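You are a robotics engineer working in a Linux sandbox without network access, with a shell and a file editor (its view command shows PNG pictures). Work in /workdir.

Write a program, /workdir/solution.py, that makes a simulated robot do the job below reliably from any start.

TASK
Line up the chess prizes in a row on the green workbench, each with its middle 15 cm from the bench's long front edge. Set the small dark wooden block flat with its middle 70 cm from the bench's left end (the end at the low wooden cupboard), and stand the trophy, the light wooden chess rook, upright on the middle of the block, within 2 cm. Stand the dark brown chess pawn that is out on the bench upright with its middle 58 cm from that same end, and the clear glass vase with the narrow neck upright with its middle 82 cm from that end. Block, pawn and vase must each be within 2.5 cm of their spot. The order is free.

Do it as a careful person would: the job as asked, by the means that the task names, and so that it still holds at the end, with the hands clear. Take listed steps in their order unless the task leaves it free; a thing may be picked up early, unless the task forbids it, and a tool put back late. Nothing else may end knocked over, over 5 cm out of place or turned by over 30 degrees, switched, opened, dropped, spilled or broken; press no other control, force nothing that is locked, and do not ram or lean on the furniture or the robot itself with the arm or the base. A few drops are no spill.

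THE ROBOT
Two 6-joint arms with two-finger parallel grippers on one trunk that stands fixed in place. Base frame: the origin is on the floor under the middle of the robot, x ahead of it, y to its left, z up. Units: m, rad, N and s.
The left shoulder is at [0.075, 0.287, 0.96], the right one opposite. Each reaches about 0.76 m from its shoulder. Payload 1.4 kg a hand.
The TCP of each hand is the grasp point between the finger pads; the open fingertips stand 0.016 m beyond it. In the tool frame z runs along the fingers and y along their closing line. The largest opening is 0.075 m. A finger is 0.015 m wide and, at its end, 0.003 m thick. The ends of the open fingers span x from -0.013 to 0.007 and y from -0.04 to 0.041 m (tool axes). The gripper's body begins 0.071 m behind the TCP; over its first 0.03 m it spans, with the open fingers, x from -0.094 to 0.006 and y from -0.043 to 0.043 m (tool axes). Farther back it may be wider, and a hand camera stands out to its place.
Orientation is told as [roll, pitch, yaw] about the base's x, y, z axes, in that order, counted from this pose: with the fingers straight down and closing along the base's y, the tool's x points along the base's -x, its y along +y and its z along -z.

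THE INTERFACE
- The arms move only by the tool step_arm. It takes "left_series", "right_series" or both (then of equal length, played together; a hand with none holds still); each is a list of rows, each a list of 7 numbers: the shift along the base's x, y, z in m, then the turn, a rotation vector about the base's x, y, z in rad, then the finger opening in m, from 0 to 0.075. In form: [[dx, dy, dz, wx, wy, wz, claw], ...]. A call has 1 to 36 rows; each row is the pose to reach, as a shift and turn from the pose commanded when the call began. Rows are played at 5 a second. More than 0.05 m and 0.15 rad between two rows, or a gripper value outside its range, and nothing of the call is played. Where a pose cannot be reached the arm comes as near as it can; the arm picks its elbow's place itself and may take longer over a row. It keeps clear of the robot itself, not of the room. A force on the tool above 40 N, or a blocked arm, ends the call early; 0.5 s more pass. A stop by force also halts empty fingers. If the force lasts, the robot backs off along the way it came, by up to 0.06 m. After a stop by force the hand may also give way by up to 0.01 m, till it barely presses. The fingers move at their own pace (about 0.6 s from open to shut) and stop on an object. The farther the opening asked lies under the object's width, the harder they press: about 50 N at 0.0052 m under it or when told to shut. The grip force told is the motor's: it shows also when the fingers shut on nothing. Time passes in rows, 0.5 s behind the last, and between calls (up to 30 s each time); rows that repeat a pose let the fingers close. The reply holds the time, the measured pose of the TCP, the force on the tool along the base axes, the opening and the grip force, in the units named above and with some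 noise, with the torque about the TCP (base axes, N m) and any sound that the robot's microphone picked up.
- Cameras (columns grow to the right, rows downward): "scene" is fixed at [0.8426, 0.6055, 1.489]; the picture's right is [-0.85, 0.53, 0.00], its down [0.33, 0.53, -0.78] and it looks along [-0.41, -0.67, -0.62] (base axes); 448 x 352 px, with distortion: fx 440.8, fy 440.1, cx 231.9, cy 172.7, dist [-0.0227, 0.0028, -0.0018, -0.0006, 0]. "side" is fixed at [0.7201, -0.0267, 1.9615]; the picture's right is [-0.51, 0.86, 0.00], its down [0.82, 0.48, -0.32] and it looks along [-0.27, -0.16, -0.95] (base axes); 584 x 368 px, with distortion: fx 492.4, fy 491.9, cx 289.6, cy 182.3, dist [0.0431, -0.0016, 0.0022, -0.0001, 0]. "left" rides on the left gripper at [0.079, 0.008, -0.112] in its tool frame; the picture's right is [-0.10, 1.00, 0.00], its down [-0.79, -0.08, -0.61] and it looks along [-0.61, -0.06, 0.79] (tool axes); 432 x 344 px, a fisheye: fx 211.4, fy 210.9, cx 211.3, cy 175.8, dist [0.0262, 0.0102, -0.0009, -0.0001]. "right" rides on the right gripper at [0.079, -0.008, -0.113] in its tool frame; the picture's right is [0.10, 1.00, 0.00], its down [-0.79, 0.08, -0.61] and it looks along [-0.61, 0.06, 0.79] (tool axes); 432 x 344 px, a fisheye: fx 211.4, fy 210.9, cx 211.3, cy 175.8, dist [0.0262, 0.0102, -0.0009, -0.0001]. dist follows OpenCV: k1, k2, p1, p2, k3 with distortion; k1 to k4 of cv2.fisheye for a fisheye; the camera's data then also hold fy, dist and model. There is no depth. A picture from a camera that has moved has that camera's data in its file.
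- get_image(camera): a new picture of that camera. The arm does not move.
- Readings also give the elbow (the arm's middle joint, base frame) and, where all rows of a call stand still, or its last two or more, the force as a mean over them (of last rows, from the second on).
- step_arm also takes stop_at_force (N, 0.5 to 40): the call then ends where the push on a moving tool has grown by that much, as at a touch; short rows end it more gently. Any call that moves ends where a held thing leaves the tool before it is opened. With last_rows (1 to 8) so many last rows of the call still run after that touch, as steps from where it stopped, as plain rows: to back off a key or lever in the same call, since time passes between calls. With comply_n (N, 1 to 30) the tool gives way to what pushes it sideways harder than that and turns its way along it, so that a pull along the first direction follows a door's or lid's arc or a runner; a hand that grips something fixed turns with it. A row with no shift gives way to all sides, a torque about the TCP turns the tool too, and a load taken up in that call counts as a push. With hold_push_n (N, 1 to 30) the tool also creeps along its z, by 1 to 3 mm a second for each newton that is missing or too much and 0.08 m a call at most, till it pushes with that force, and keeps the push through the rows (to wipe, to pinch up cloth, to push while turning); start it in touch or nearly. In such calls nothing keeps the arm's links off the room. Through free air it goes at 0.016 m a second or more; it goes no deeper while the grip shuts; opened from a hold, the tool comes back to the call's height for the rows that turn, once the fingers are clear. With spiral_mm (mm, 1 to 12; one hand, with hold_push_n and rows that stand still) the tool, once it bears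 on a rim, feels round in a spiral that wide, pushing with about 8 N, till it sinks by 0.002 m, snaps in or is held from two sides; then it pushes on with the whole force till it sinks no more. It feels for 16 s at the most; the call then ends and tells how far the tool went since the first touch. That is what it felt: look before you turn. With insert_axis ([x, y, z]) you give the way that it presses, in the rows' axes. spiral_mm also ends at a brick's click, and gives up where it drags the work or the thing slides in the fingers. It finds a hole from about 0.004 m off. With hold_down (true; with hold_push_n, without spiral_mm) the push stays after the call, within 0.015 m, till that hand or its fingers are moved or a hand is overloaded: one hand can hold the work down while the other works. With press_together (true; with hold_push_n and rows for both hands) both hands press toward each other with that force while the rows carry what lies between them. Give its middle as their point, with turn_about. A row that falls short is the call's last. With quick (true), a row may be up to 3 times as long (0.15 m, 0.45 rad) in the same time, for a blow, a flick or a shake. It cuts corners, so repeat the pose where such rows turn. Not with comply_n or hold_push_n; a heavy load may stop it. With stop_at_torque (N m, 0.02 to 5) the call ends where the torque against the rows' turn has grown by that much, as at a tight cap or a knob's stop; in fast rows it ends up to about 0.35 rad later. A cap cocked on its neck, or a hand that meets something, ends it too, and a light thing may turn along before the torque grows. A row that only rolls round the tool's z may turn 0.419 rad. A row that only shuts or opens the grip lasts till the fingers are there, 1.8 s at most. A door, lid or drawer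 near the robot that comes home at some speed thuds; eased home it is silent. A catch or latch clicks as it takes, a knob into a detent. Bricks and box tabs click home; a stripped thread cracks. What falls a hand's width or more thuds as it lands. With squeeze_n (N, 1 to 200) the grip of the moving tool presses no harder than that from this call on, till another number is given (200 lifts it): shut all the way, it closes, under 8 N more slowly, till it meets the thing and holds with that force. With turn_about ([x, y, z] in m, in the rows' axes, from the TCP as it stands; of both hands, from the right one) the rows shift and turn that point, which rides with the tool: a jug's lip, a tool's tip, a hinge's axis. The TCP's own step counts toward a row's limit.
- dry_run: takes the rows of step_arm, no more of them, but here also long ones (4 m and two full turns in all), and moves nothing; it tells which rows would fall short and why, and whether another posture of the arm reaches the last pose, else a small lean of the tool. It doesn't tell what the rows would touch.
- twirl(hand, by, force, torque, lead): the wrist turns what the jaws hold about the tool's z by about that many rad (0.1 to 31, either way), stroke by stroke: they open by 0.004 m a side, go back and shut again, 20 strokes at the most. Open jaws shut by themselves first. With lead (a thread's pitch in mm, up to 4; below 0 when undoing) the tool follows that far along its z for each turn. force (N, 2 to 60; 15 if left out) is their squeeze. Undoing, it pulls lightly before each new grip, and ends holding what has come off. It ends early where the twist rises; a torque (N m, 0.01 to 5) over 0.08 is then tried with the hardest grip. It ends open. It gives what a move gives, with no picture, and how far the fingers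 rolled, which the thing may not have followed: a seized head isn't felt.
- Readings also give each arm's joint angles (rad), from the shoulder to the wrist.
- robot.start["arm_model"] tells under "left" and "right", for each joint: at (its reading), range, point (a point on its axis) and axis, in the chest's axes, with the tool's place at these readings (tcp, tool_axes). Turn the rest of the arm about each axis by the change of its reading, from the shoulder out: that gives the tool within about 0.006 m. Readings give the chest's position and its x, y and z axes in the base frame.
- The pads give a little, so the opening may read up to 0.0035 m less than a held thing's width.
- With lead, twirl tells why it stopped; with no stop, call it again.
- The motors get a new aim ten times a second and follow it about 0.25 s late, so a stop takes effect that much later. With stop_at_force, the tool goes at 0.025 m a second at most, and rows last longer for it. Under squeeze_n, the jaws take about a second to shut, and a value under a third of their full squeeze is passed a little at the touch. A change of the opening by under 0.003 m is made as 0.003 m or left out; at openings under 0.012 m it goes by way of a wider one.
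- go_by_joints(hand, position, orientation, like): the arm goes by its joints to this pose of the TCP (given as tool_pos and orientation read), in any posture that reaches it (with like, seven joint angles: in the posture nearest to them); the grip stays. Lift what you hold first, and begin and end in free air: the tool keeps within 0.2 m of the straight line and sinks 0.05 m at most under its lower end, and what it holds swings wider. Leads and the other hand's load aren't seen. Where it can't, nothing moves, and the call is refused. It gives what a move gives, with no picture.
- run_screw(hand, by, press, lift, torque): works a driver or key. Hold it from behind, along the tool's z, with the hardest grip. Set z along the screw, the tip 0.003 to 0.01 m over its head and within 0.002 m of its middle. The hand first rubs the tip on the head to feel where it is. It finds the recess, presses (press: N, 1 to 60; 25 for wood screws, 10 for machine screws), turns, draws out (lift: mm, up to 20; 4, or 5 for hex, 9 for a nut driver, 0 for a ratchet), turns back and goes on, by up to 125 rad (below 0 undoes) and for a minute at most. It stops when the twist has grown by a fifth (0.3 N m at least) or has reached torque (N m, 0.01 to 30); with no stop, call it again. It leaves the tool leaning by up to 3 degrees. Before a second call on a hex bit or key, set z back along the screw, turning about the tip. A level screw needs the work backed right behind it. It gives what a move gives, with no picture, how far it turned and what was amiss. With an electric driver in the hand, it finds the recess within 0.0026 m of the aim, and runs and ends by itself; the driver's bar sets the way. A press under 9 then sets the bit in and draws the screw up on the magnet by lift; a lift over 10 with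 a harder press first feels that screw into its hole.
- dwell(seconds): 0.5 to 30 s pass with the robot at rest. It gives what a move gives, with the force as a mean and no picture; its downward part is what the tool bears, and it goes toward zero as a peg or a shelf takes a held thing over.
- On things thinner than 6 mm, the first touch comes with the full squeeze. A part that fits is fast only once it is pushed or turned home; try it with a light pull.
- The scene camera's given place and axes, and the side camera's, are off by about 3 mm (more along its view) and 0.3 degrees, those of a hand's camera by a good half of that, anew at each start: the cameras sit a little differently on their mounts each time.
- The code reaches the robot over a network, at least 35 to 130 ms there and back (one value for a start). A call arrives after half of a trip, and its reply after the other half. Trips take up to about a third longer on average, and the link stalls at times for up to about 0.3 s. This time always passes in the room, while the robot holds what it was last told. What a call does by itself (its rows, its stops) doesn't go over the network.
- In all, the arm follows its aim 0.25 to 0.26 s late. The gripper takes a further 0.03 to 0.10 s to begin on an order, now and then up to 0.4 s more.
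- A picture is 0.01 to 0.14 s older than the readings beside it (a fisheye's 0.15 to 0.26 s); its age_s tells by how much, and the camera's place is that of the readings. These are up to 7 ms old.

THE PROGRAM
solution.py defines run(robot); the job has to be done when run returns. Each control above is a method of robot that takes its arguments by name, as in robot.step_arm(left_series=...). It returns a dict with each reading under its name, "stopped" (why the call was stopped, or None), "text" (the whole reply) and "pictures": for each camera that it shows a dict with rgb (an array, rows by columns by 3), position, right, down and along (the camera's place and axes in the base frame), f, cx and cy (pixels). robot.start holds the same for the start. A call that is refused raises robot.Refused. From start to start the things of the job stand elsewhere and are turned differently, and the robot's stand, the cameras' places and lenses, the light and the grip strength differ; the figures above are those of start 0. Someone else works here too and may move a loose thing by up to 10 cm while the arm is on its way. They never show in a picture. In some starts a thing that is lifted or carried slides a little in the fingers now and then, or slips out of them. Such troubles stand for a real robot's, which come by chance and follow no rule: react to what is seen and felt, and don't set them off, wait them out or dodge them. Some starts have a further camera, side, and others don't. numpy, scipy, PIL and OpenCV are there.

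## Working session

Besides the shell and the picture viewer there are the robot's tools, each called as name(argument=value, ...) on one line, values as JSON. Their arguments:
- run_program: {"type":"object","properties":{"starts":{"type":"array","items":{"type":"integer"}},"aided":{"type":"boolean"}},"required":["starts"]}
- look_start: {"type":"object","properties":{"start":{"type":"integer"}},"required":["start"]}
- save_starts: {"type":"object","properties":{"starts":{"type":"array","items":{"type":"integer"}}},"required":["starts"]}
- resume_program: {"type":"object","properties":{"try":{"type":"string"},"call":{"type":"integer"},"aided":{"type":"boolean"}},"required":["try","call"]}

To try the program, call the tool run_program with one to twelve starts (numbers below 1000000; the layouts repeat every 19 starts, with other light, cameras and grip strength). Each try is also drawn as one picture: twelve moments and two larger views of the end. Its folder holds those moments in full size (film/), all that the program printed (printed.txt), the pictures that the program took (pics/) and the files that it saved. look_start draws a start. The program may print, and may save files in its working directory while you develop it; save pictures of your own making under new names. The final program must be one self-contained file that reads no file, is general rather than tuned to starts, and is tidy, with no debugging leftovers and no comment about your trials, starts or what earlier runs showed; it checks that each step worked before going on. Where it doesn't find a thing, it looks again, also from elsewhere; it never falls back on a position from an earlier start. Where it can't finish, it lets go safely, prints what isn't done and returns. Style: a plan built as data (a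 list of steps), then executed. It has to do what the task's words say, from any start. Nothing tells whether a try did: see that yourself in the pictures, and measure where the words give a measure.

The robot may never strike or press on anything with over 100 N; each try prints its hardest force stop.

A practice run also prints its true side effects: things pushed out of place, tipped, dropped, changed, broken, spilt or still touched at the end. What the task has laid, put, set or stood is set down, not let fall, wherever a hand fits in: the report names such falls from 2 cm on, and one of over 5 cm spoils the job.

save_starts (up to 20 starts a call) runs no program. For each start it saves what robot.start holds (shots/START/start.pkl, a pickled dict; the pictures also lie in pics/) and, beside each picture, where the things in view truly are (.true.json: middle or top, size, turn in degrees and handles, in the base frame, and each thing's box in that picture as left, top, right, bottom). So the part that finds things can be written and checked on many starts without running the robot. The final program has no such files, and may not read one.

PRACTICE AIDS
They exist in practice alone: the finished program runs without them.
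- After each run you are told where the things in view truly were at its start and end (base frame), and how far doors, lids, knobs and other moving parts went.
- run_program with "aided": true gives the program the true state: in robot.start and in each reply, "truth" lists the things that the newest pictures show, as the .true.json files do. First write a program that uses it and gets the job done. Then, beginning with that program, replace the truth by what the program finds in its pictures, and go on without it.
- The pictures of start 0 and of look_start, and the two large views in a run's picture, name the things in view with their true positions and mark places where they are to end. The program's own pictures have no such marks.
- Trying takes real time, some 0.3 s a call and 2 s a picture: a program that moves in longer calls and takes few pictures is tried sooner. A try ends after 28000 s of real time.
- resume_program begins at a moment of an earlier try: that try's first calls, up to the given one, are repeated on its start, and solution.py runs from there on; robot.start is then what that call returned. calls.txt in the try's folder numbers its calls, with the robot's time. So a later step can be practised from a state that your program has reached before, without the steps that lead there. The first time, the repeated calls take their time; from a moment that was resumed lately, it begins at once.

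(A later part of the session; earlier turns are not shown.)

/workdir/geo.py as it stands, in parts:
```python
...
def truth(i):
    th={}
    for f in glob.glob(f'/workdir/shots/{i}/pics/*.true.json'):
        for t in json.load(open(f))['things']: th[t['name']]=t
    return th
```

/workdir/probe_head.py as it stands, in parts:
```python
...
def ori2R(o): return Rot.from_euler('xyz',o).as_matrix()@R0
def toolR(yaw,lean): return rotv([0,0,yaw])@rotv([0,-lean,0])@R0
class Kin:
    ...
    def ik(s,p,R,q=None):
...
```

run_program(starts=[0], aided=true)

```text
start 0: the program ran to its end; ended at 82 s after 76 calls; force stops 0; side effects: none; picture: runs/003_start0/film.png
truly, at the start (base frame, m): walnut plinth middle [0.441, -0.279, 0.81], turned 34.0 degrees; workbench front strip top [0.475, -0.2, 0.8], turned -90.0 degrees; chess rook middle [0.375, -0.046, 0.828], turned 9.0 degrees; walnut plinth top top [0.441, -0.279, 0.819], turned 22.0 degrees; chess pawn middle [0.459, 0.188, 0.824], turned -120.0 degrees; bud vase middle [0.548, -0.302, 0.875], turned 177.0 degrees; big cardboard offcut middle [0.695, 0.119, 0.802], turned -88.0 degrees
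truly, at the end (base frame, m): walnut plinth middle [0.441, -0.279, 0.81], turned 34.0 degrees; workbench front strip top [0.475, -0.2, 0.8], turned -90.0 degrees; chess rook middle [0.375, -0.046, 0.828], turned 9.0 degrees; walnut plinth top top [0.441, -0.279, 0.819], turned 22.0 degrees; chess pawn middle [0.459, 0.188, 0.824], turned -120.0 degrees; bud vase middle [0.548, -0.302, 0.875], turned 177.0 degrees; blue turntable motor middle [0.757, -0.073, 0.817], turned 38.0 degrees; cardboard disc middle [0.799, -0.2, 0.804], turned -90.0 degrees; big cardboard offcut middle [0.695, 0.119, 0.802], turned -88.0 degrees; black cross connector middle [0.728, -0.362, 0.81], turned -74.0 degrees; super glue tube middle [0.699, -0.498, 0.805], turned 118.0 degrees; super glue tube cap middle [0.726, -0.484, 0.806], turned 118.0 degrees
.9, -3.4, -2.8, -2.6]
  F [1.2, -1.0, -1.4, -2.3, -1.5, -1.7, -2.0, -0.7, 0.6, 1.7, 1.1, 1.6, 2.5, 2.7, 2.2]
2 [3.0, 0.2, 2.8, 1.9, 4.1, 3.4, 2.2, -0.1, 0.3, -0.4, -1.9, -1.1, -1.7, -1.4, -2.3]
  F [-1.3, -1.4, -2.0, -2.1, -2.7, -1.9, -2.1, -1.5, 0.3, 0.5, 0.8, 2.7, 1.4, 1.4, 1.7]
up20 [-1.7 -1.   8.1] [-0.9, -0.5, -1.7]
wait [0.1 0.  0.2] [-1.2, 0.4, -2.2]
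wait [0.1 0.  0.1] [-1.3, 0.8, -0.8]
wait [0.1 0.1 0.1] [-1.8, -0.4, -1.9]
move right t 57.5 err [ 2.3  0.7 11.9] [ 0.7 -1.1  0.2] F [0.2, 0.1, 1.2] w 0.04 0.0 None []
move right t 58.5 err [-0.8  0.2 -1.1] [ 0.2 -0.   0.2] F [0.0, 0.9, 1.8] w 0.04 0.1 None []
down [ 0.9  0.3 -2.8] 0.8361 [-0.3, -0.3, 2.0] None
down [ 0.6  0.3 -3.1] 0.833 [0.7, -1.3, 1.6] None
down [-0.3 -0.6 -3.4] 0.8296 [0.3, 0.3, 1.3] None
down [-0.5  0.4 -3.8] 0.8258 [0.3, 0.3, 1.3] None
down [ 0.5 -0.3 -1.2] 0.8246 [-0.3, 0.4, 1.5] None
down [ 0.3  0.1 -3.2] 0.8214 [0.0, 0.6, 2.5] None
down [-0.2  0.1 -3.1] 0.8183 [-0.3, -0.3, 1.3] None
down [ 0.   0.1 -0.2] 0.8181 [0.9, 0.3, 2.8] None
down [-0.1  0.2 -0.3] 0.8178 [0.1, 0.3, 5.3] None
down [ 0.1 -0.1  0. ] 0.8178 [-0.5, -1.3, 6.6] None
down [ 0.1 -0.2 -0.3] 0.8175 [-1.8, -0.7, 8.7] None
down [ 0.1 -0.2 -0.2] 0.8173 [-1.5, -0.5, 10.7] None
down [-0.1 -0.3 -0.3] 0.817 [-1.4, -0.1, 12.4] None
down [-0.1  0.4 -0.2] 0.8168 [-1.9, -0.7, 13.3] None
down [ 0.   0.4 -0.2] 0.8166 [-3.0, -1.0, 15.3] None
down [ 0.1 -0.1 -0.2] 0.8164 [-3.4, -1.6, 17.7] None
[-6.  -2.4 20.2]
[  5.9   2.6 -18. ] time_s: 79.2
left_tool_pos: [0.2632, 0.0768, 1.0127]
left_orientation: [0.0, -0.009, -0.002]
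left_contact_force: [0.3, 0.1, -0.4]
left_moment: [-0.03, -0.02, -0.01]
left_gripper_width: 0.075
left_grip_force: 0.1
left_joint angles: [0.738, 0.237, 0.0, 1.428, 1.47, 1.576, 0.735]
left_elbow: [0.121, 0.2449, 1.217]
right_tool_pos: [0.4705, -0.1291, 0.8186]
right_orientation: [0.003, -0.44, 0.305]
right_contact_force: [-0.9, -0.7, 0.1]
right_moment: [0.04, -0.02, 0.0]
right_gripper_width: 0.04
right_grip_force: 0.3
right_joint angles: [0.4, 0.578, 0.0, 1.759, 0.368, 1.607, 0.086]
right_elbow: [0.2112, -0.236, 1.1811]
right joints allow a turn about the tool's z of: [1.92, -2.094]
chest position: [0.0, -0.0001, 0.9601]
chest axes: [[1.0, 0.0, 0.0], [0.0, 1.0, 0.0], [0.0, 0.0, 1.0]]
stopped in row 9 (right hand): the force on the tool changed by as much as was asked; the commanded pose now lies on the row's line, as far along as the tool got
[ 0.  -0.4  0. ] [0.3, -0.9, 0.3]
[-4.4 -1.4 30.6] [-0.3, -0.8, -1.7]
```

```bash
cd /workdir; head -9 runs/003_start0/printed.txt; python3 -c "
import pickle, numpy as np
L=pickle.load(open('runs/003_start0/log.pkl','rb'))
print([r['text'].split('\n')[-1][:200] for t,r in L if r.get('stopped')], [r['stopped'] for t,r in L if r.get('stopped')])
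"
```

```text
move right t 2.2 err [-2.9 -2.   2.1] [ 0.3  0.2 -0.3] F [-3.5, -1.7, -1.1] w 0.075 0.0 None []
move right t 4.0 err [2.  2.8 1.7] [-0.3 -0.5  0.2] F [-0.3, -0.2, 0.4] w 0.075 0.2 None []
move right t 5.0 err [ 1.5  0.9 -0.6] [-0.1 -0.4 -0. ] F [0.4, 1.0, 0.2] w 0.075 0.2 None []
0 [1.4, 3.2, 3.7, 2.8, 3.1, 3.4, 2.5, 0.2, -5.5, -3.4, -3.0, -3.3, -2.6, -3.1, -2.8]
  F [-4.8, -4.1, -4.1, -3.7, -5.0, -4.5, -5.0, 1.6, 2.5, 5.1, 6.9, 8.6, 4.1, 4.8, 5.5]
1 [3.9, 2.7, 2.4, 4.1, 3.3, 2.6, 3.2, -1.6, -1.0, -3.2, -4.2, -3.9, -3.4, -2.8, -2.6]
  F [1.2, -1.0, -1.4, -2.3, -1.5, -1.7, -2.0, -0.7, 0.6, 1.7, 1.1, 1.6, 2.5, 2.7, 2.2]
2 [3.0, 0.2, 2.8, 1.9, 4.1, 3.4, 2.2, -0.1, 0.3, -0.4, -1.9, -1.1, -1.7, -1.4, -2.3]
  F [-1.3, -1.4, -2.0, -2.1, -2.7, -1.9, -2.1, -1.5, 0.3, 0.5, 0.8, 2.7, 1.4, 1.4, 1.7]
["stopped in row 9 (right hand): the force on the tool changed by as much as was asked; the commanded pose now lies on the row's line, as far along as the tool got"] ["stopped in row 9 (right hand): the force on the tool changed by as much as was asked; the commanded pose now lies on the row's line, as far along as the tool got"]
```

```bash
cd /workdir; cat > fr.py <<'E'
from geo import *; from kin import *
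np.set_printoptions(precision=0,suppress=True,linewidth=200)
L=pickle.load(open('runs/003_start0/log.pkl','rb'))
s=L[0][1]; k=Kin(s,'right'); h='right'
pose=lambda r:(np.array(r[h+'_tool_pos']),ori2R(r[h+'_orientation']))
cp,cR=pose(s); R=toolR(0.3,np.radians(25)); p=np.array([0.47,-0.13,0.87])
seq=[('a',p+[-.05,0,.1]),('a',p),('a',p)]
for ax in range(3):
    for sg in [1]*7+[-1]*8: d=np.zeros(3); d[ax]=.003*sg; seq.append(('r',d))
seq+=[('r',[0,0,.02])]+[('r',[0,0,0])]*3+[('a',p+[0,0,-.03])]*2+[('r',[0,0,-.003])]*6
last=s
for n,((kind,v),(tag,r)) in enumerate(zip(seq,L[1:])):
    mp,mR=pose(last)
    if kind=='a': cp=cp+v-mp; cR=R@mR.T@cR
    else: cp=cp+v
    q0=k.ik(mp,mR)[0]; q=k.ik(*pose(r))[0]; qc=k.ik(cp,cR,q)[0]
    if n<3 or n>46 or (n-3)%15 in (1,6,8,14): print(n,'dq',(q-q0)*1000,'cmd-meas',(qc-q)*1000)
    last=r
E
python3 fr.py
```

```text
0 dq [ 273.  144.    6. -577.   63.  -35.] cmd-meas [ 4. 13. -8. -6.  5. -4.]
1 dq [ -41.  263.   45. -317.   -7.  -51.] cmd-meas [-4. 11. -2. -4. -4. -4.]
2 dq [-5. -1. 11. -9. -5.  1.] cmd-meas [ -6.   8.  -1.   4. -10.  -5.]
4 dq [ -3.   6. -12.   2.  -0.  -1.] cmd-meas [ -4.  12. -10.   6.  -9.  -6.]
9 dq [ -2.   6. -13.   5.  -1.  -2.] cmd-meas [ -6.  10.  -5.   3. -11.  -8.]
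11 dq [ 1. -0. 18.  0.  0. -0.] cmd-meas [ -1. -10.  10. -10.  -9.  -2.]
17 dq [ 4. -9. 11. -2.  2.  4.] cmd-meas [  2. -18.  11. -10.  -4.   4.]
19 dq [ 6.  1. -0. -0.  0.  6.] cmd-meas [  1. -10.  -3.  -3.   1.   3.]
24 dq [ 7.  1. -5.  3.  3.  7.] cmd-meas [  1.  12. -10.   4.   2.   4.]
26 dq [-3.  0.  0. -1. -1. -2.] cmd-meas [-5.  2.  6. -3. -1. -5.]
32 dq [-6. -2.  2. -1. -3. -6.] cmd-meas [ -6. -18.   9.  -9. -10.  -7.]
34 dq [ 0. -1. -0.  8. -1.  0.] cmd-meas [ -5. -16.  -5.   4. -10.  -7.]
39 dq [-0. -2. -6. 10. -0. -0.] cmd-meas [ -3. -18.  -4.   0.  -9.  -5.]
41 dq [ 0. -0.  1. -8.  1.  0.] cmd-meas [ -4. -11.   9. -11. -10.  -5.]
47 dq [  0.  -1.  12. -13.   0.   0.] cmd-meas [ -4.  12.   8. -12. -10.  -5.]
48 dq [ -1.   1. -41.  63.  -1.  -1.] cmd-meas [ -3. -15.   4.  -4.  -9.  -4.]
49 dq [-0. -1.  2. -2.  0. -0.] cmd-meas [ -3. -13.   2.  -2.  -9.  -4.]
50 dq [-0.  0. -1.  1. -0. -0.] cmd-meas [ -3. -13.   3.  -2.  -9.  -4.]
51 dq [ 0.  0. -1.  1.  0.  0.] cmd-meas [ -3. -14.   4.  -3.  -9.  -4.]
52 dq [   2.   28.   80. -149.   -9.    0.] cmd-meas [ -0.  12.   8. -10.  -3.  -1.]
53 dq [  2.  26.  11. -15.   2.   1.] cmd-meas [-0. 15. -1. -1.  0.  1.]
54 dq [-0.  8. -0. -8. -0. -0.] cmd-meas [-0. 12.  4. -4.  0.  2.]
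55 dq [ 0.  9. -1. -6. -0.  0.] cmd-meas [-0.  9. 10. -8.  0.  1.]
56 dq [ -1.   4.   8. -13.  -0.  -1.] cmd-meas [ 1. 10.  6. -6.  1.  2.]
57 dq [  1.   6.   8. -13.   1.   1.] cmd-meas [-0. 10.  3. -2.  0.  1.]
58 dq [-1.  2.  3. -7. -0. -1.] cmd-meas [ 1. 13.  5. -6.  1.  2.]
59 dq [ -0.   7.   3. -10.  -0.  -0.] cmd-meas [ 1. 12.  6. -5.  1.  2.]
```

```bash
mkdir -p /workdir/src && cd /workdir/src && cat > a_base.py <<'E'
"""Line up the chess prizes on the green workbench.

The cameras keep one belief about the bench, the four things and the hands' own errors.
From it a list of transfers is planned; each is carried out under the eye of the hand's
camera and checked, and the rest is planned anew from what is then seen.
"""
import itertools
from dataclasses import dataclass, field, replace
from functools import cached_property

import cv2
import numpy as np
from scipy.spatial.transform import Rotation

SIDES = ("left", "right")
UP = np.array([0.0, 0.0, 1.0])
BENCH_TOP = 0.80
BENCH_SLAB = 0.03


# ------------------------------------------------------------------------------ the job

@dataclass(frozen=True)
class Goal:
    """A thing stands so far from the bench's left end, or on another thing."""
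    name: str
    tolerance: float
    from_end: float = None
    on: str = None


FROM_FRONT_EDGE = 0.15
JOB = (
    Goal("block", 0.025, from_end=0.70),
    Goal("rook", 0.020, on="block"),
    Goal("pawn", 0.025, from_end=0.58),
    Goal("vase", 0.025, from_end=0.82),
)


class Trouble(Exception):
    """A step did not work out."""


# ----------------------------------------------------------------------------- geometry

def turn(vector):
    """Rotation matrices of rotation vectors."""
    vector = np.asarray(vector, float)
    matrices = Rotation.from_rotvec(vector.reshape(-1, 3)).as_matrix()
    return matrices.reshape(vector.shape[:-1] + (3, 3))


def turn_vector(matrix):
    """Rotation vectors of rotation matrices."""
    vectors = Rotation.from_matrix(matrix.reshape(-1, 3, 3)).as_rotvec()
    return vectors.reshape(matrix.shape[:-1])


def pose_of(position=(0, 0, 0), rotation=np.eye(3)):
    """Homogeneous poses; both arguments may be stacks."""
    position = np.asarray(position, float)
    pose = np.zeros(np.broadcast_shapes(position.shape[:-1], rotation.shape[:-2]) + (4, 4))
    pose[..., :3, :3], pose[..., :3, 3], pose[..., 3, 3] = rotation, position, 1
    return pose


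def place(pose, points):
    """Points of a body, as they lie when the body has this pose (or these poses)."""
    return points @ np.swapaxes(pose[..., :3, :3], -1, -2) + pose[..., None, :3, 3]


def moved(pose, shift=(0, 0, 0), twist=(0, 0, 0)):
    """The pose shifted, and turned about its own origin, along the base's axes."""
    return pose_of(pose[..., :3, 3] + shift, turn(twist) @ pose[..., :3, :3])


def motion(start, end):
    """The shift and the turn that lead from one pose to another, as six numbers."""
    twist = turn_vector(end[..., :3, :3] @ np.swapaxes(start[..., :3, :3], -1, -2))
    return np.concatenate([end[..., :3, 3] - start[..., :3, 3], twist], -1)


def along_path(waypoints, stride, swing):
    """Poses from behind the first waypoint to the last, so many m and rad apart at most."""
    poses = []
    for start, end in itertools.pairwise(waypoints):
        step = motion(start, end)
        count = max(np.linalg.norm(step[:3]) / stride, np.linalg.norm(step[3:]) / swing)
        shares = np.linspace(0, 1, int(count) + 2)[1:, None]
        poses.append(moved(start, shares * step[:3], shares * step[3:]))
    return np.concatenate(poses)


def tool_pose(position, yaw, lean):
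    """The hand heads toward yaw, its fingers swung forward from straight down by lean."""
    fingers_down = np.diag([-1.0, 1.0, -1.0])
    heading = turn(np.multiply.outer(yaw, UP))
    return pose_of(position, heading @ turn(np.multiply.outer(lean, [0, -1, 0])) @ fingers_down)


def grid(*axes):
    """All combinations of the axes' values, one a row."""
    return np.stack(np.meshgrid(*axes, indexing="ij"), -1).reshape(-1, len(axes))


E
cat > b_shapes.py <<'E'
# --------------------------------------------------------------------------- the things

@dataclass(frozen=True)
class Shape:
    """A body about a vertical axis, round or square, with its origin under its foot."""
    profile_mm: tuple
    grip_height: float
    grip_width: float
    square: bool = False

    @cached_property
    def profile(self):
        """Heights and radii, from the foot up."""
        return np.array(self.profile_mm, float).T / 1000

    @property
    def height(self):
        return self.profile[0, -1]

    @property
    def radius(self):
        return self.profile[1].max()

    def skin(self, heights, count):
        """Rings of so many points on the surface, at these heights."""
        angles = np.arange(count) * 2 * np.pi / count
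        ring = np.stack([np.cos(angles), np.sin(angles)], -1)
        if self.square:
            ring /= np.abs(ring).max(-1, keepdims=True)
        across = np.interp(heights, *self.profile)[:, None, None] * ring
        return np.dstack([across, np.repeat(heights[:, None], count, 1)])

    @cached_property
    def cloud(self):
        return self.skin(np.linspace(0, self.height, int(self.height / 0.012) + 2), 16).reshape(-1, 3)

    def distance(self, points):
        """How far points, given in the body's frame, are from it."""
        across = np.abs(points[..., :2])
        if self.square:
            aside = np.linalg.norm(np.maximum(across - self.radius, 0), axis=-1)
        else:
            heights = self.profile[0]
            widest_above = np.maximum.accumulate(self.profile[1, ::-1])[::-1]
            radius = np.interp(points[..., 2] - 0.012, heights, widest_above)
            aside = np.maximum(np.hypot(across[..., 0], across[..., 1]) - radius, 0)
        beyond = np.maximum(np.abs(points[..., 2] - self.height / 2) - self.height / 2, 0)
        return np.hypot(aside, beyond)


SHAPES = {
    "block": Shape(((0, 23), (19, 23)), grip_height=0.021, grip_width=0.046, square=True),
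    "rook": Shape(((0, 15.5), (6, 15.5), (16, 10), (34, 8), (38, 11), (56, 11)), grip_height=0.046, grip_width=0.022),
    "pawn": Shape(((0, 13.5), (6, 13.5), (16, 7), (28, 5), (30, 8), (33, 5), (40, 8), (48, 2)), grip_height=0.036, grip_width=0.016),
    "vase": Shape(((0, 25), (15, 34), (45, 34), (80, 11), (125, 8), (150, 12)), grip_height=0.118, grip_width=0.018),
}


def hand_cloud(opening):
    """Points on the fingers, the gripper's body, the camera and the wrist, in the tool frame."""
    parts = []
    for share in np.linspace(0, 1, 9):
        xs = np.linspace(0.007, -0.013 - 0.081 * share ** 1.3, 2 + int(5 * share))
        outer = opening / 2 + 0.004 + 0.022 * share ** 1.5
        parts.append(grid(xs, [-outer, -opening / 2, opening / 2, outer], [0.016 - 0.08 * share]))
    parts.append(grid(np.linspace(-0.094, 0.006, 7), np.linspace(-0.043, 0.043, 6), [-0.07]))
    parts.append(grid([0.072, 0.085, 0.1], [-0.018, 0, 0.018], [-0.106, -0.132]))
    parts.append(grid([0.01, 0.03, 0.05], [0], [-0.112]))
    parts.append(grid([-0.078, -0.043, -0.008], [-0.035, 0, 0.035], [-0.1, -0.13, -0.16, -0.2, -0.24]))
    parts.append(grid([-0.125, -0.1], [-0.035, 0, 0.035], [-0.13, -0.165, -0.2]))
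    return np.concatenate(parts)


def clearance(poses, cloud, layout):
    """For each pose of a cloud, its least distance from the things of a layout."""
    gap = np.full(len(poses), np.inf)
    for name, pose in layout.items():
        points = place(np.linalg.inv(pose) @ poses, cloud)
        gap = np.minimum(gap, SHAPES[name].distance(points).min(-1))
    return gap


E
cat > d_arm.py <<'E'
# ----------------------------------------------------------------------------- the arms

class Kinematics:
    """An arm's six moving joints, for stacks of postures."""

    def __init__(self, start, side):
        model = start["arm_model"][side]
        chest = pose_of(start["chest position"], np.array(start["chest axes"]).T)
        self.moving = [low < high for low, high in model["range"]]
        self.rest = np.array(model["at"])[self.moving]
        self.low, self.high = np.array(model["range"])[self.moving].T
        self.points = place(chest, np.array(model["point"])[self.moving])
        self.axes = np.array(model["axis"])[self.moving] @ chest[:3, :3].T
        tool_axes = Rotation.from_matrix(np.array(model["tool_axes"]).T).as_matrix()
        self.tool = chest @ pose_of(model["tcp"], tool_axes)

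    def forward(self, angles):
        """The tool's poses and Jacobians."""
        link = pose_of(np.zeros((len(angles), 3)))
        points, axes = [], []
        for point, axis, change in zip(self.points, self.axes, (angles - self.rest).T):
            points.append(link[:, :3, :3] @ point + link[:, :3, 3])
            axes.append(link[:, :3, :3] @ axis)
            rotation = turn(change[:, None] * axis)
            link = link @ pose_of(point - rotation @ point, rotation)
        tool = link @ self.tool
        axes = np.stack(axes, -1)
        levers = tool[:, :3, 3:] - np.stack(points, -1)
        return tool, np.concatenate([np.cross(axes, levers, axis=1), axes], 1)

    def inverse(self, poses):
        """Joint angles for the poses, their Jacobians, and which of the poses they reach."""
        weights = np.array([1, 1, 1, 0.25, 0.25, 0.25])
        angles = np.tile(self.rest, (len(poses), 1))
        jacobians = np.zeros((len(poses), 6, 6))
        busy = np.arange(len(poses))
        for _ in range(25):
            tool, jacobians[busy] = self.forward(angles[busy])
            miss = motion(tool, poses[busy]) * weights
            unsolved = np.linalg.norm(miss, axis=1) > 1e-4
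            busy, miss = busy[unsolved], miss[unsolved]
            if not len(busy):
                break
            slope = jacobians[busy] * weights[:, None]
            back = np.swapaxes(slope, 1, 2)
            step = (back @ np.linalg.solve(slope @ back + 1e-4 * np.eye(6), miss[..., None]))[..., 0]
            step /= np.maximum(1, np.abs(step).max(1, keepdims=True) / 0.4)
            angles[busy] = np.clip(angles[busy] + step, self.low, self.high)
        return angles, jacobians, ~np.isin(np.arange(len(poses)), busy)

    def strain(self, poses):
        """0 for an easy pose, 1 near a joint's limit or full stretch, infinite beyond."""
        angles, jacobians, reached = self.inverse(poses)
        room = np.minimum(angles - self.low, self.high - angles).min(1)
        agility = np.abs(np.linalg.det(jacobians))
        strain = np.maximum(np.interp(room, [0.08, 0.35], [1, 0]), np.interp(agility, [0.010, 0.024], [1, 0]))
        return np.where(reached & (strain < 1), strain, np.inf)

    def bearing(self, position):
        """The direction in which the arm stretches toward a position."""
        away = np.asarray(position)[..., :2] - self.points[0, :2]
        return np.arctan2(away[..., 1], away[..., 0])


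class Arm:
    """Moves a hand to true poses, making up for the play of its soft joints."""

    PLAY = np.array([0.003, 0.011, 0.008, 0.006, 0.004, 0.004])
    MAX_ROWS = 36
    FULLY_OPEN = 0.075

    def __init__(self, robot, side, belief):
        self.robot, self.side, self.belief = robot, side, belief
        self.kinematics = Kinematics(robot.start, side)
        self.reply = robot.start
        self.opening = self.FULLY_OPEN
        self.lead = np.zeros(6)

    def reading(self, name):
        return np.array(self.reply[f"{self.side}_{name}"], float)

    @property
    def read_pose(self):
        rotation = Rotation.from_euler("xyz", self.reading("orientation")).as_matrix()
        return pose_of(self.reading("tool_pos"), rotation @ np.diag([-1.0, 1.0, -1.0]))

    @property
    def pose(self):
        return self.belief.true_pose(self.side, self.read_pose)

    @property
    def width(self):
        return float(self.reading("gripper_width"))

    def send(self, steps, **options):
        """Play rows of shifts and turns."""
        before = self.read_pose
        rows = [[*map(float, step), self.opening] for step in steps]
        self.reply = self.robot.step_arm(**{f"{self.side}_series": rows}, **options)
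        self.belief.hand_moved(self.side, motion(before, self.read_pose))
        if self.reply["stopped"]:
            self.lead[:] = 0
            raise Trouble(f"the {self.side} arm {self.reply['stopped']}")

    def follow(self, waypoints, stride=0.025, swing=0.08):
        """Go through the waypoints, so many m and rad a row."""
        aims = self.belief.read_pose(self.side, np.array(waypoints))
        poses = along_path([self.read_pose, *aims], stride, swing)
        for piece in np.array_split(poses, 1 + len(poses) // (self.MAX_ROWS - 2)):
            start = self.read_pose
            angles, jacobians, _ = self.kinematics.inverse(np.array([start, *piece]))
            leads = [self.lead]
            for change in np.diff(angles, axis=0):
                leads.append(np.clip(leads[-1] + 2 * change, -self.PLAY, self.PLAY))
            extra = (jacobians[1:] @ (np.array(leads[1:]) - self.lead)[..., None])[..., 0]
            steps = motion(start, moved(piece, extra[:, :3], extra[:, 3:]))
            self.send([*steps, steps[-1]])
            arrived = self.reading("joint angles")[self.kinematics.moving]
            self.lead = np.clip(leads[-1] + angles[-1] - arrived, -self.PLAY, self.PLAY)

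    def settle(self, aim, within=0.002):
        """Nudge the hand until it rests at the aim."""
        for _ in range(5):
            miss = motion(self.pose, aim)
            if np.linalg.norm(miss[:3]) < within and np.linalg.norm(miss[3:]) < 12 * within:
                return
            self.follow([aim], stride=0.006)
        if np.linalg.norm(motion(self.pose, aim)[:3]) > within + 0.006:
            raise Trouble(f"the {self.side} hand does not get to its place")

    def set_fingers(self, opening, **options):
        self.opening = float(opening)
        self.send(np.zeros((3, 6)), **options)


E
cat > e_plan.py <<'E'
# ----------------------------------------------------------------------------- planning

LIFT = 0.012
STAND_OFF = 0.05
HOVER = 0.10
LEAST_GAP = 0.007


@dataclass
class Transfer:
    """One step of the plan: a hand takes a thing and stands it elsewhere."""
    name: str
    side: str
    grip: np.ndarray
    target: np.ndarray
    cost: float


def backed(pose, distance):
    """The tool's pose drawn back along its fingers."""
    return pose @ pose_of([0, 0, -distance])


def opening_for(name):
    return min(Arm.FULLY_OPEN, SHAPES[name].grip_width + 0.04)


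def without(layout, name):
    return {other: pose for other, pose in layout.items() if other != name}


def crowding(gap):
    """What it costs to pass something this closely."""
    return np.where(gap < LEAST_GAP, np.inf, np.interp(gap, [LEAST_GAP, 0.018, 0.035], [6, 1.5, 0]))


class Planner:
    """Chooses hands, grips, ways and the order of the transfers."""

    LEANS = np.radians(np.arange(15, 61, 5))
    SPINS = np.radians(np.arange(0, 360, 15))

    def __init__(self, arms, belief):
        self.arms, self.belief = arms, belief
        self.strains = {}

    def spot(self, goal, layout):
        """Where the foot of the goal's thing belongs."""
        if goal.on:
            return layout[goal.on][:3, 3] + SHAPES[goal.on].height * UP
        return self.belief.on_bench(FROM_FRONT_EDGE, goal.from_end)

    def strain(self, side, poses):
        key = side, poses.round(4).tobytes()
        if key not in self.strains:
            self.strains[key] = self.arms[side].kinematics.strain(self.belief.read_pose(side, poses))
        return self.strains[key]

    def visit_costs(self, side, name, hands, others):
        """What it costs to come to each of these poses of the hand and to leave it."""
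        cloud = hand_cloud(opening_for(name))
        costs = 2 * self.strain(side, hands)
        costs[place(hands, cloud[cloud[:, 2] < -0.02])[..., 2].min(-1) < BENCH_TOP + 0.012] = np.inf
        open_ones = np.isfinite(costs)
        if open_ones.any():
            hands = hands[open_ones]
            passed = [hands, moved(hands, 2 * LIFT * UP), *(backed(hands, d) for d in (0.025, STAND_OFF, 0.075, HOVER))]
            gap = np.min([clearance(poses, cloud, others) for poses in passed], 0)
            heading = np.arctan2(hands[:, 1, 1], hands[:, 0, 1]) - np.pi / 2
            askew = 1 - np.cos(heading - self.arms[side].kinematics.bearing(hands[:, :3, 3]))
            costs[open_ones] += (crowding(gap) + 1.5 * askew + self.strain(side, moved(hands, LIFT * UP))
                                 + self.strain(side, backed(hands, HOVER)))
        return costs

    def transfer(self, name, layout, spot, support=None):
        """The easiest way to stand a thing on a spot, or None."""
        shape, others = SHAPES[name], without(layout, name)
        crowded = float(crowding(clearance(pose_of([spot]), shape.cloud, without(others, support)))[0])
        if np.isinf(crowded):
            return None
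        spins = self.SPINS[::6] if shape.square else self.SPINS
        pairs = grid(self.LEANS, spins)
        grips = tool_pose(shape.grip_height * UP, pairs[:, 1], pairs[:, 0])
        pairs = grid(self.LEANS, self.SPINS)
        releases = tool_pose(spot + shape.grip_height * UP, pairs[:, 1], pairs[:, 0])
        options = []
        for side in SIDES:
            taking = self.visit_costs(side, name, layout[name] @ grips, others).reshape(len(self.LEANS), -1)
            leaving = self.visit_costs(side, name, releases, others).reshape(len(self.LEANS), -1)
            for row, lean in enumerate(self.LEANS):
                grip = grips.reshape(*taking.shape, 4, 4)[row, taking[row].argmin()]
                release = releases.reshape(*leaving.shape, 4, 4)[row, leaving[row].argmin()]
                cost = crowded + taking[row].min() + leaving[row].min() + 2 * abs(lean - 0.4)
                if np.isfinite(cost):
                    options.append(Transfer(name, side, grip, release @ np.linalg.inv(grip), cost))
        best = None
        for option in sorted(options, key=lambda option: option.cost)[:5]:
            if best is None or option.cost < best.cost:
                way, cost = self.carrying_way(option, layout[name] @ option.grip, others, support)
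                if way is not None and (best is None or option.cost + cost < best.cost):
                    best = replace(option, cost=option.cost + cost)
        return best

    def carrying_way(self, transfer, start, others, support):
        """The waypoints that bring a held thing over its target, as low as may be, and their cost."""
        shape = SHAPES[transfer.name]
        held = place(np.linalg.inv(transfer.grip), shape.cloud)
        cloud = np.concatenate([hand_cloud(shape.grip_width), held])
        end = transfer.target @ transfer.grip
        ways = []
        for rise in (0, 0.022, 0.06):
            first, last = moved(start, (LIFT + rise) * UP), moved(end, LIFT * UP)
            level = max(first[2, 3] - last[2, 3], 0)
            ending = [moved(last, level * UP), last] if level > 0.005 else [last]
            ways += [(40 * rise, way + ending[1:]) for way in self.detours(first, ending[0], over_bench=True)]
        return self.easiest(transfer.side, ways, cloud, others)

    def free_way(self, side, start, end, layout):
        """The waypoints that bring an empty hand to a pose."""
        cloud = hand_cloud(self.arms[side].opening)
        ways = []
        for rise in (0, 0.06, 0.12):
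            first, last = backed(start, rise), backed(end, rise)
            ways += [(3 * rise, [start, *way, end]) for way in self.detours(first, last, over_bench=False)]
        way, _ = self.easiest(side, ways, cloud, layout, spare=0.015)
        if way is None:
            raise Trouble(f"the {side} hand has no free way")
        return way

    def detours(self, start, end, over_bench):
        """The straight way, and ways that bend aside once or twice."""
        step = motion(start, end)
        aside = np.cross(UP, step[:3]) / (np.linalg.norm(step[:2]) + 1e-9)
        ways = [[start, end]]
        for offset in (0.04, -0.04, 0.08, -0.08, 0.12, -0.12, 0.17, -0.17):
            for shares in ((0.5,), (0.2,), (0.8,), (0.1, 0.9)):
                bends = [moved(start, share * step[:3] + offset * aside, share * step[3:]) for share in shares]
                if not over_bench or all(0.03 < self.belief.from_front(bend[:3, 3]) < 0.26 for bend in bends):
                    ways.append([start, *bends, end])
        return ways

    def easiest(self, side, ways, cloud, layout, spare=0.0):
        """Of ways with a surcharge each, the cheapest that is clear and within reach."""
        def length(way):
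            return np.linalg.norm(np.diff(np.array(way)[:, :3, 3], axis=0), axis=1).sum()

        best, least = None, np.inf
        for cost, way in sorted(((extra + 3 * length(way), way) for extra, way in ways), key=lambda pair: pair[0]):
            if cost >= least:
                break
            poses = along_path(way, 0.015, 0.1)
            gap = clearance(poses, cloud, layout)
            from_ends = np.linalg.norm(poses[:, None, :3, 3] - np.array(way)[[0, -1], :3, 3], axis=-1).min(1)
            cost += crowding(gap - spare + np.interp(from_ends, [0, 0.05], [spare + 0.008, 0])).max()
            if cost < least:
                cost += self.strain(side, poses[::-3]).max()
                if cost < least:
                    best, least = way, cost
        return best, least

    def plan(self, goals, layout):
        """The transfers that reach these goals, in their easiest order; None if there is none."""
        known = {}

        def search(remaining, layout):
            if not remaining:
                return []
            if remaining not in known:
                plans = []
                for goal in remaining:
                    if any(other.name == goal.on for other in remaining):
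                        continue
                    first = self.transfer(goal.name, layout, self.spot(goal, layout), goal.on)
                    rest = first and search(tuple(other for other in remaining if other != goal),
                                            {**layout, goal.name: first.target})
                    if rest is not None:
                        plans.append([first, *rest])
                known[remaining] = min(plans, key=lambda plan: sum(step.cost for step in plan), default=None)
            return known[remaining]

        return search(tuple(goals), layout)


E
cat > /workdir/stub.py <<'E'
TRUE_NAMES={'walnut plinth':'block','chess rook':'rook','chess pawn':'pawn','bud vase':'vase'}
class TruthBelief:
    def __init__(s): s.layout={}; s.tilt={}
    def take(s,things):
        th={t['name']:t for t in things}
        if 'workbench front strip' in th:
            t=th['workbench front strip']['top']; s.edge,s.end=t[0]-0.12,t[1]+0.9
        for n,m in TRUE_NAMES.items():
            if n in th:
                t=th[n]; s.tilt[m]=t['tilt']
                s.layout[m]=pose_of([*t['centre'][:2],t['foot_top_z'][0]],turn([0,0,np.radians(t['yaw']-12) if m=='block' else 0]))
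    def on_bench(s,u,v): return np.array([s.edge+u,s.end-v,BENCH_TOP])
    def from_front(s,p): return p[0]-s.edge
    def true_pose(s,side,p): return p
    def read_pose(s,side,p): return p
    def hand_moved(s,*a): pass
E
cd /workdir; cat src/a_base.py src/b_shapes.py src/d_arm.py src/e_plan.py stub.py > aid.py; cat > tplan.py <<'E'
from aid import *
import geo,time,types
for i in range(19):
    rb=types.SimpleNamespace(start=geo.start(i)); b=TruthBelief(); b.take(geo.truth(i).values())
    arms={s:Arm(rb,s,b) for s in SIDES}; P=Planner(arms,b); t=time.time()
    plan=P.plan(JOB,b.layout)
    def d(s):
        g=b.layout[s.name]@s.grip; r=s.target@s.grip; y=lambda g:np.degrees(np.arctan2(-g[0,1],g[1,1]))
        return '%s %s L%.0f y%.0f>%.0f c%.1f'%(s.name,s.side[0],np.degrees(np.arccos(-g[2,2])),y(g),y(r),s.cost)
    print(i,'%.1fs'%(time.time()-t),plan and ' | '.join(map(d,plan)))
E
OMP_NUM_THREADS=1 python3 tplan.py
```

```text
0 5.9s block r L25 y22>45 c3.1 | rook l L30 y-45>-45 c4.9 | pawn l L20 y-15>-15 c0.4 | vase r L30 y-0>15 c0.9
1 6.0s block r L30 y27>60 c2.0 | rook l L25 y-45>-30 c4.8 | pawn l L20 y-15>-15 c0.4 | vase r L30 y-0>30 c1.0
2 6.0s block r L20 y-3>45 c3.1 | rook r L25 y45>45 c4.4 | pawn l L20 y-0>-15 c0.4 | vase r L25 y15>30 c0.7
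3 5.8s block r L25 y27>45 c1.8 | rook l L30 y-45>-45 c4.9 | pawn l L20 y-15>-15 c0.4 | vase r L30 y-0>15 c0.7
4 3.9s block r L40 y7>15 c2.9 | rook l L30 y-45>-30 c5.1 | pawn l L25 y-0>-15 c0.5 | vase r L35 y-0>30 c1.4
5 5.3s block r L40 y65>15 c9.0 | rook l L30 y-45>-30 c5.0 | pawn l L25 y15>-15 c0.7 | vase r L35 y15>30 c0.7
6 5.9s block r L35 y-45>45 c4.5 | rook l L25 y-45>-30 c5.0 | pawn l L20 y-15>-15 c0.4 | vase r L30 y-0>30 c0.9
7 2.1s pawn l L30 y-0>-15 c1.7 | block r L50 y-28>-0 c3.5 | rook r L45 y15>30 c5.1 | vase r L45 y-0>15 c1.3
8 4.8s block r L25 y25>15 c0.7 | rook l L30 y-30>-30 c4.8 | pawn r L50 y60>30 c1.6 | vase r L30 y-0>15 c0.9
9 3.0s block r L15 y26>30 c2.1 | pawn r L50 y60>45 c1.5 | rook r L25 y30>30 c4.6 | vase r L25 y-15>30 c1.1
10 6.7s block r L20 y29>30 c4.7 | rook r L30 y45>30 c4.7 | pawn l L25 y-0>-15 c0.7 | vase r L35 y15>15 c0.7
11 4.6s block r L20 y54>30 c0.9 | rook r L25 y30>30 c4.6 | pawn l L20 y-0>-30 c0.8 | vase r L25 y-0>15 c0.8
12 6.2s block r L20 y-18>30 c8.0 | rook l L35 y-60>-45 c5.1 | pawn l L20 y-0>-30 c1.4 | vase r L25 y15>15 c0.4
13 4.8s block l L35 y-91>-45 c2.2 | rook l L30 y-30>-45 c4.7 | pawn l L20 y-0>-15 c0.7 | vase r L35 y15>15 c0.7
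14 6.0s pawn l L20 y-15>-15 c0.4 | block r L20 y52>15 c3.7 | rook l L30 y-45>-30 c5.0 | vase r L25 y-15>15 c1.4
15 6.5s block r L15 y32>30 c5.0 | rook l L35 y-60>-45 c5.2 | pawn r L25 y45>45 c0.4 | vase r L25 y-15>15 c1.0
16 2.5s block r L30 y-25>30 c2.2 | rook r L30 y15>30 c4.8 | pawn l L25 y-0>-15 c0.7 | vase r L30 y-0>15 c0.8
17 5.5s block r L25 y35>15 c1.7 | rook r L30 y15>30 c4.1 | pawn r L40 y60>45 c1.1 | vase r L25 y-0>15 c1.4
18 5.7s block r L25 y45>30 c0.8 | rook r L30 y45>30 c4.9 | pawn l L25 y-0>-15 c0.7 | vase r L30 y-0>15 c1.0
```

```bash
cd /workdir; cat > t2.py <<'E'
from aid import *
import geo
np.set_printoptions(precision=3,suppress=True,linewidth=200)
k=Kinematics(geo.start(0),'right'); r=np.array([.2,.25,.3,.35,.4,.45,.5,.53,.56,.58,.6,.61])
for lean in (15,30,45):
    T=tool_pose(np.c_[0.06+r,-0.3+0*r,0.82+0*r],0*r,np.radians(lean)+0*r); q,J,ok=k.inverse(T)
    print(lean,ok*1,np.linalg.svd(J*np.array([1,1,1,.25,.25,.25])[:,None],compute_uv=False)[:,-1],'\n   elbow',q[:,2],'\n   q4',q[:,3])
E
python3 t2.py
```

```text
15 [1 1 1 1 1 1 1 1 0 0 0 0] [0.106 0.115 0.108 0.1   0.09  0.077 0.057 0.035 0.014 0.014 0.014 0.014] 
   elbow [2.626 2.441 2.236 2.01  1.757 1.46  1.076 0.727 0.035 0.035 0.035 0.036] 
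   q4 [0.391 0.38  0.414 0.478 0.568 0.69  0.862 1.027 1.36  1.341 1.323 1.313]
30 [1 1 1 1 1 1 1 1 1 1 1 1] [0.083 0.105 0.107 0.103 0.098 0.091 0.08  0.071 0.059 0.047 0.029 0.006] 
   elbow [2.863 2.699 2.513 2.31  2.088 1.842 1.559 1.361 1.123 0.924 0.639 0.325] 
   q4 [0.153 0.06  0.048 0.082 0.146 0.236 0.352 0.44  0.549 0.643 0.782 0.939]
45 [0 1 1 1 1 1 1 1 1 1 1 1] [0.059 0.071 0.086 0.094 0.098 0.097 0.093 0.089 0.083 0.077 0.071 0.067] 
   elbow [3.054 2.956 2.778 2.584 2.377 2.154 1.91  1.749 1.573 1.443 1.3   1.222] 
   q4 [-0.061 -0.329 -0.39  -0.373 -0.317 -0.238 -0.138 -0.068  0.012  0.072  0.139  0.177]
```

```bash
cd /workdir; python3 - <<'E'
import re
s=open('src/d_arm.py').read()
s=s.replace('''        agility = np.abs(np.linalg.det(jacobians))
''','''        agility = np.linalg.svd(jacobians * self.WEIGHTS[:, None], compute_uv=False)[:, -1]
''').replace("[0.010, 0.024]","[0.035, 0.07]").replace('''        weights = np.array([1, 1, 1, 0.25, 0.25, 0.25])
''','').replace("* weights[:, None]","* self.WEIGHTS[:, None]").replace("* weights","* self.WEIGHTS").replace('''for stacks of postures."""
''','''for stacks of postures."""

    WEIGHTS = np.array([1, 1, 1, 0.25, 0.25, 0.25])
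''')
open('src/d_arm.py','w').write(s)
s=open('src/e_plan.py').read()
s=s.replace('''        return self.easiest(transfer.side, ways, cloud, others)
''','''        layout = dict(others)
        if support:
            layout[support] = moved(others[support], -LIFT * UP)
        return self.easiest(transfer.side, ways, cloud, layout)
''')
open('src/e_plan.py','w').write(s)
E
cat > rec.py <<'E'
import pickle
class Recorder:
    def __init__(s,robot): s._r=robot; s.start=robot.start; s.Refused=robot.Refused; s.log=[('start',robot.start)]; s.tag=''; s.hook=None
    def __getattr__(s,n):
        def f(**kw):
            r=getattr(s._r,n)(**kw); s.log.append((s.tag,dict(r,_call=n,_args=kw)))
            if s.hook: s.hook(r)
            return r
        return f
    def save(s): pickle.dump(s.log,open('log.pkl','wb'))
E
cat > aidrun.py <<'E'
def run(robot):
    robot=Recorder(robot); b=TruthBelief(); b.take(robot.start['truth']); robot.hook=lambda r:b.take(r.get('truth') or [])
    try: job(robot,b)
    finally: robot.save()
def job(robot,b):
    arms={s:Arm(robot,s,b) for s in SIDES}; P=Planner(arms,b)
    def look(tag,*cams):
        robot.tag=tag
        for c in cams: robot.get_image(camera=c)
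    def park(s):
        a=arms[s]; sg=1 if s=='left' else -1
        end=tool_pose([0.27,0.42*sg,1.0],0.45*sg,0.3)
        a.follow(P.free_way(s,a.pose,end,b.layout)[1:],stride=0.04,swing=0.12)
    def rep(tag,a,name,aim=None):
        print('  ',tag,'t',a.reply['time_s'],'miss',None if aim is None else np.round(motion(aim,a.pose)*1000).astype(int),'w',a.width,'g',a.reading('grip_force'),'Fz',a.reading('contact_force')[2],'obj',b.layout[name][:3,3].round(3),'tilt',b.tilt[name])
    for s in SIDES: park(s); look('park',s)
    arms['left'].follow([tool_pose([0.36,0.50,0.97],0.7,0.3)],stride=0.04,swing=0.12); look('end','left'); park('left')
    look('survey','scene')
    todo=list(JOB)
    for attempt in range(8):
        if not todo: break
        plan=P.plan(todo,b.layout)
        if not plan: print('no plan'); break
        t=plan[0]; a=arms[t.side]; name=t.name; goal=[g for g in todo if g.name==name][0]
        g=b.layout[name]@t.grip; print(name,t.side,'lean',np.degrees(np.arccos(-g[2,2])).round(),'cost',round(t.cost,1))
        try:
            a.opening=opening_for(name); seen=b.layout[name].copy()
            a.follow(P.free_way(t.side,a.pose,backed(g,HOVER),b.layout)[1:],stride=0.04,swing=0.12); rep('hover',a,name,backed(g,HOVER)); look('hover '+name,t.side)
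            if np.linalg.norm(b.layout[name][:3,3]-seen[:3,3])>0.01: print('   MOVED',seen[:3,3],b.layout[name][:3,3]); park(t.side); continue
            a.follow([backed(g,STAND_OFF)],stride=0.015); rep('near',a,name,backed(g,STAND_OFF)); look('near '+name,t.side)
            if np.linalg.norm(b.layout[name][:3,3]-seen[:3,3])>0.01: print('   MOVED late',seen[:3,3],b.layout[name][:3,3]); park(t.side); continue
            a.follow([g],stride=0.01); rep('at',a,name,g); a.settle(g); look('at '+name,t.side)
            a.set_fingers(0,squeeze_n=25); look('shut '+name,t.side); rep('shut',a,name,g)
            others=without(b.layout,name)
            way,_=P.carrying_way(t,g,others,goal.on)
            a.follow(way[:1],stride=0.006); look('lift '+name,t.side); rep('lift',a,name,way[0])
            a.follow(way[1:],stride=0.012,swing=0.05); look('over '+name,t.side); rep('over',a,name,way[-1])
            a.settle(way[-1]); end=t.target@t.grip
            a.follow([moved(end,0.002*UP)],stride=0.005); rep('low',a,name,end)
            for i in range(6):
                z=a.pose[2,3]; a.send([[0,0,-0.003,0,0,0]]*2); print('      dz',round((a.pose[2,3]-z)*1000,1),a.reading('contact_force')[2])
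                if i and z-a.pose[2,3]<0.0007 and last<0.0007: break
                last=z-a.pose[2,3]
            look('down '+name,t.side); rep('down',a,name,end)
            a.send([[0,0,0.005,0,0,0]]*2)
            a.set_fingers(opening_for(name)); look('open '+name,t.side); rep('open',a,name,end)
            a.follow([backed(a.pose,HOVER)],stride=0.015); look('back '+name,t.side); rep('back',a,name)
            todo.remove(goal)
        except Trouble as e:
            print('   TROUBLE',e); look('trouble '+name,t.side,'scene'); rep('trouble',a,name)
            a.set_fingers(0.075); a.follow([backed(a.pose,HOVER)],stride=0.015); look('back '+name,t.side); rep('back',a,name)
        park(t.side); look('after '+name,'scene')
        if max(b.tilt.values())>20: print('toppled'); break
E
cat src/a_base.py src/b_shapes.py src/d_arm.py src/e_plan.py stub.py rec.py aidrun.py > solution.py
```

```text
(no output)
```

run_program(starts=[0], aided=true)

```text
start 0: the program ran to its end; ended at 140 s after 116 calls; force stops 0; side effects: none; picture: runs/004_start0/film.png
truly, at the start (base frame, m): walnut plinth middle [0.441, -0.279, 0.81], turned 34.0 degrees; workbench front strip top [0.475, -0.2, 0.8], turned -90.0 degrees; chess rook middle [0.375, -0.046, 0.828], turned 9.0 degrees; walnut plinth top top [0.441, -0.279, 0.819], turned 22.0 degrees; chess pawn middle [0.459, 0.188, 0.824], turned -120.0 degrees; bud vase middle [0.548, -0.302, 0.875], turned 177.0 degrees; big cardboard offcut middle [0.695, 0.119, 0.802], turned -88.0 degrees
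truly, at the end (base frame, m): walnut plinth middle [0.512, 0.001, 0.81], turned 64.0 degrees; workbench front strip top [0.475, -0.2, 0.8], turned -90.0 degrees; chess rook middle [0.513, -0.002, 0.848], turned 24.0 degrees; walnut plinth top top [0.512, 0.001, 0.819], turned 52.0 degrees; chess pawn middle [0.504, 0.117, 0.824], turned -120.0 degrees; bud vase middle [0.51, -0.123, 0.875], turned -168.0 degrees
truly, parts that move: right turn button turns from 0 (shut) to 90 (open) degrees: -0 at the start, -0 to -0 on the way, -0 at the end; blue motor shaft turns from 0 (shut) to 360 (open) degrees: 0 at the start, 0 to 0 on the way, 0 at the end; left turn button turns from 0 (shut) to 90 (open) degrees: 0 at the start, 0 to 0 on the way, 0 at the end
0.833] tilt 3
   low t 69.2 miss [ 0 -1  2  1  5  0] w 0.0235 g 22.6 Fz 1.7 obj [ 0.51  -0.001  0.821] tilt 3
      dz -1.6 2.5
      dz -0.3 2.6
      dz 0.0 4.1
   down t 72.2 miss [ 2 -3  0 -6 -8  2] w 0.0235 g 22.6 Fz 4.1 obj [ 0.513 -0.003  0.82 ] tilt 3
   open t 74.7 miss [ 2 -3  0 -8 -7  3] w 0.0616 g 0.0 Fz 1.9 obj [ 0.513 -0.002  0.82 ] tilt 0
   back t 77.0 miss None w 0.0616 g 0.0 Fz 1.0 obj [ 0.513 -0.002  0.82 ] tilt 0
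pawn left lean 25.0 cost 0.3
   hover t 83.9 miss [ 1  1  0  5  2 -6] w 0.0565 g 0.0 Fz -1.3 obj [0.459 0.188 0.8  ] tilt 0
   near t 85.7 miss [ 1 -1  2  0  1 -9] w 0.0565 g 0.0 Fz 1.9 obj [0.459 0.188 0.8  ] tilt 0
   at t 87.8 miss [-2  1 -2  0  9  4] w 0.0565 g 0.1 Fz 1.6 obj [0.459 0.188 0.8  ] tilt 0
   shut t 91.9 miss [ 2  0  1  2 -5  1] w 0.0154 g 24.1 Fz 0.1 obj [0.459 0.188 0.8  ] tilt 1
   lift t 93.2 miss [-1 -1 -3 -7  5 -4] w 0.0154 g 24.6 Fz -2.9 obj [0.456 0.186 0.808] tilt 2
   over t 95.5 miss [  0  -2   1  -3   1 -10] w 0.0154 g 24.6 Fz -0.4 obj [0.504 0.117 0.812] tilt 1
   low t 97.0 miss [1 0 2 1 2 7] w 0.0154 g 23.7 Fz 1.4 obj [0.504 0.117 0.801] tilt 1
      dz -1.6 2.4
      dz -0.2 3.5
      dz -0.2 4.3
   down t 100.1 miss [ 1 -1  0  0 -2  5] w 0.0154 g 24.7 Fz 4.3 obj [0.504 0.117 0.8  ] tilt 1
   open t 102.6 miss [ 0  0 -2 -2 -1  8] w 0.0559 g 0.1 Fz 1.3 obj [0.504 0.117 0.8  ] tilt 0
   back t 105.0 miss None w 0.0559 g 0.1 Fz -2.6 obj [0.504 0.117 0.8  ] tilt 0
vase right lean 30.0 cost 0.8
   hover t 111.3 miss [ 0  1 -1 -1 10  3] w 0.057 g 0.1 Fz -2.5 obj [ 0.548 -0.302  0.8  ] tilt 0
   near t 113.0 miss [ 2 -1  1 -3  4  3] w 0.057 g 0.1 Fz 2.1 obj [ 0.548 -0.302  0.8  ] tilt 0
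   at t 114.9 miss [-3  0 -8 -2 23  1] w 0.057 g 0.1 Fz -0.3 obj [ 0.548 -0.302  0.8  ] tilt 0
   shut t 120.8 miss [ 0  0  2  2 -5  1] w 0.0209 g 24.4 Fz 0.0 obj [ 0.548 -0.301  0.8  ] tilt 1
   lift t 122.1 miss [-2  1  0 -2 11  0] w 0.0209 g 23.7 Fz -3.1 obj [ 0.545 -0.302  0.809] tilt 1
   over t 126.2 miss [-3 -3 -4 -8 14 -2] w 0.0209 g 24.4 Fz -2.0 obj [ 0.504 -0.125  0.805] tilt 1
   low t 128.7 miss [ 0  0  3  3 -3  1] w 0.0209 g 24.3 Fz 1.0 obj [ 0.508 -0.122  0.801] tilt 1
      dz -1.2 2.1
      dz 0.0 3.0
      dz 0.2 3.8
   down t 131.7 miss [  6   2   2  10 -28  -2] w 0.0209 g 23.6 Fz 3.8 obj [ 0.512 -0.121  0.799] tilt 2
   open t 134.2 miss [  6   2   2   9 -28  -3] w 0.0579 g 0.0 Fz -0.8 obj [ 0.51  -0.123  0.8  ] tilt 0
   back t 136.5 miss None w 0.0579 g 0.1 Fz -3.1 obj [ 0.51  -0.123  0.8  ] tilt 0
```

View /workdir/runs/004_start0/film.png

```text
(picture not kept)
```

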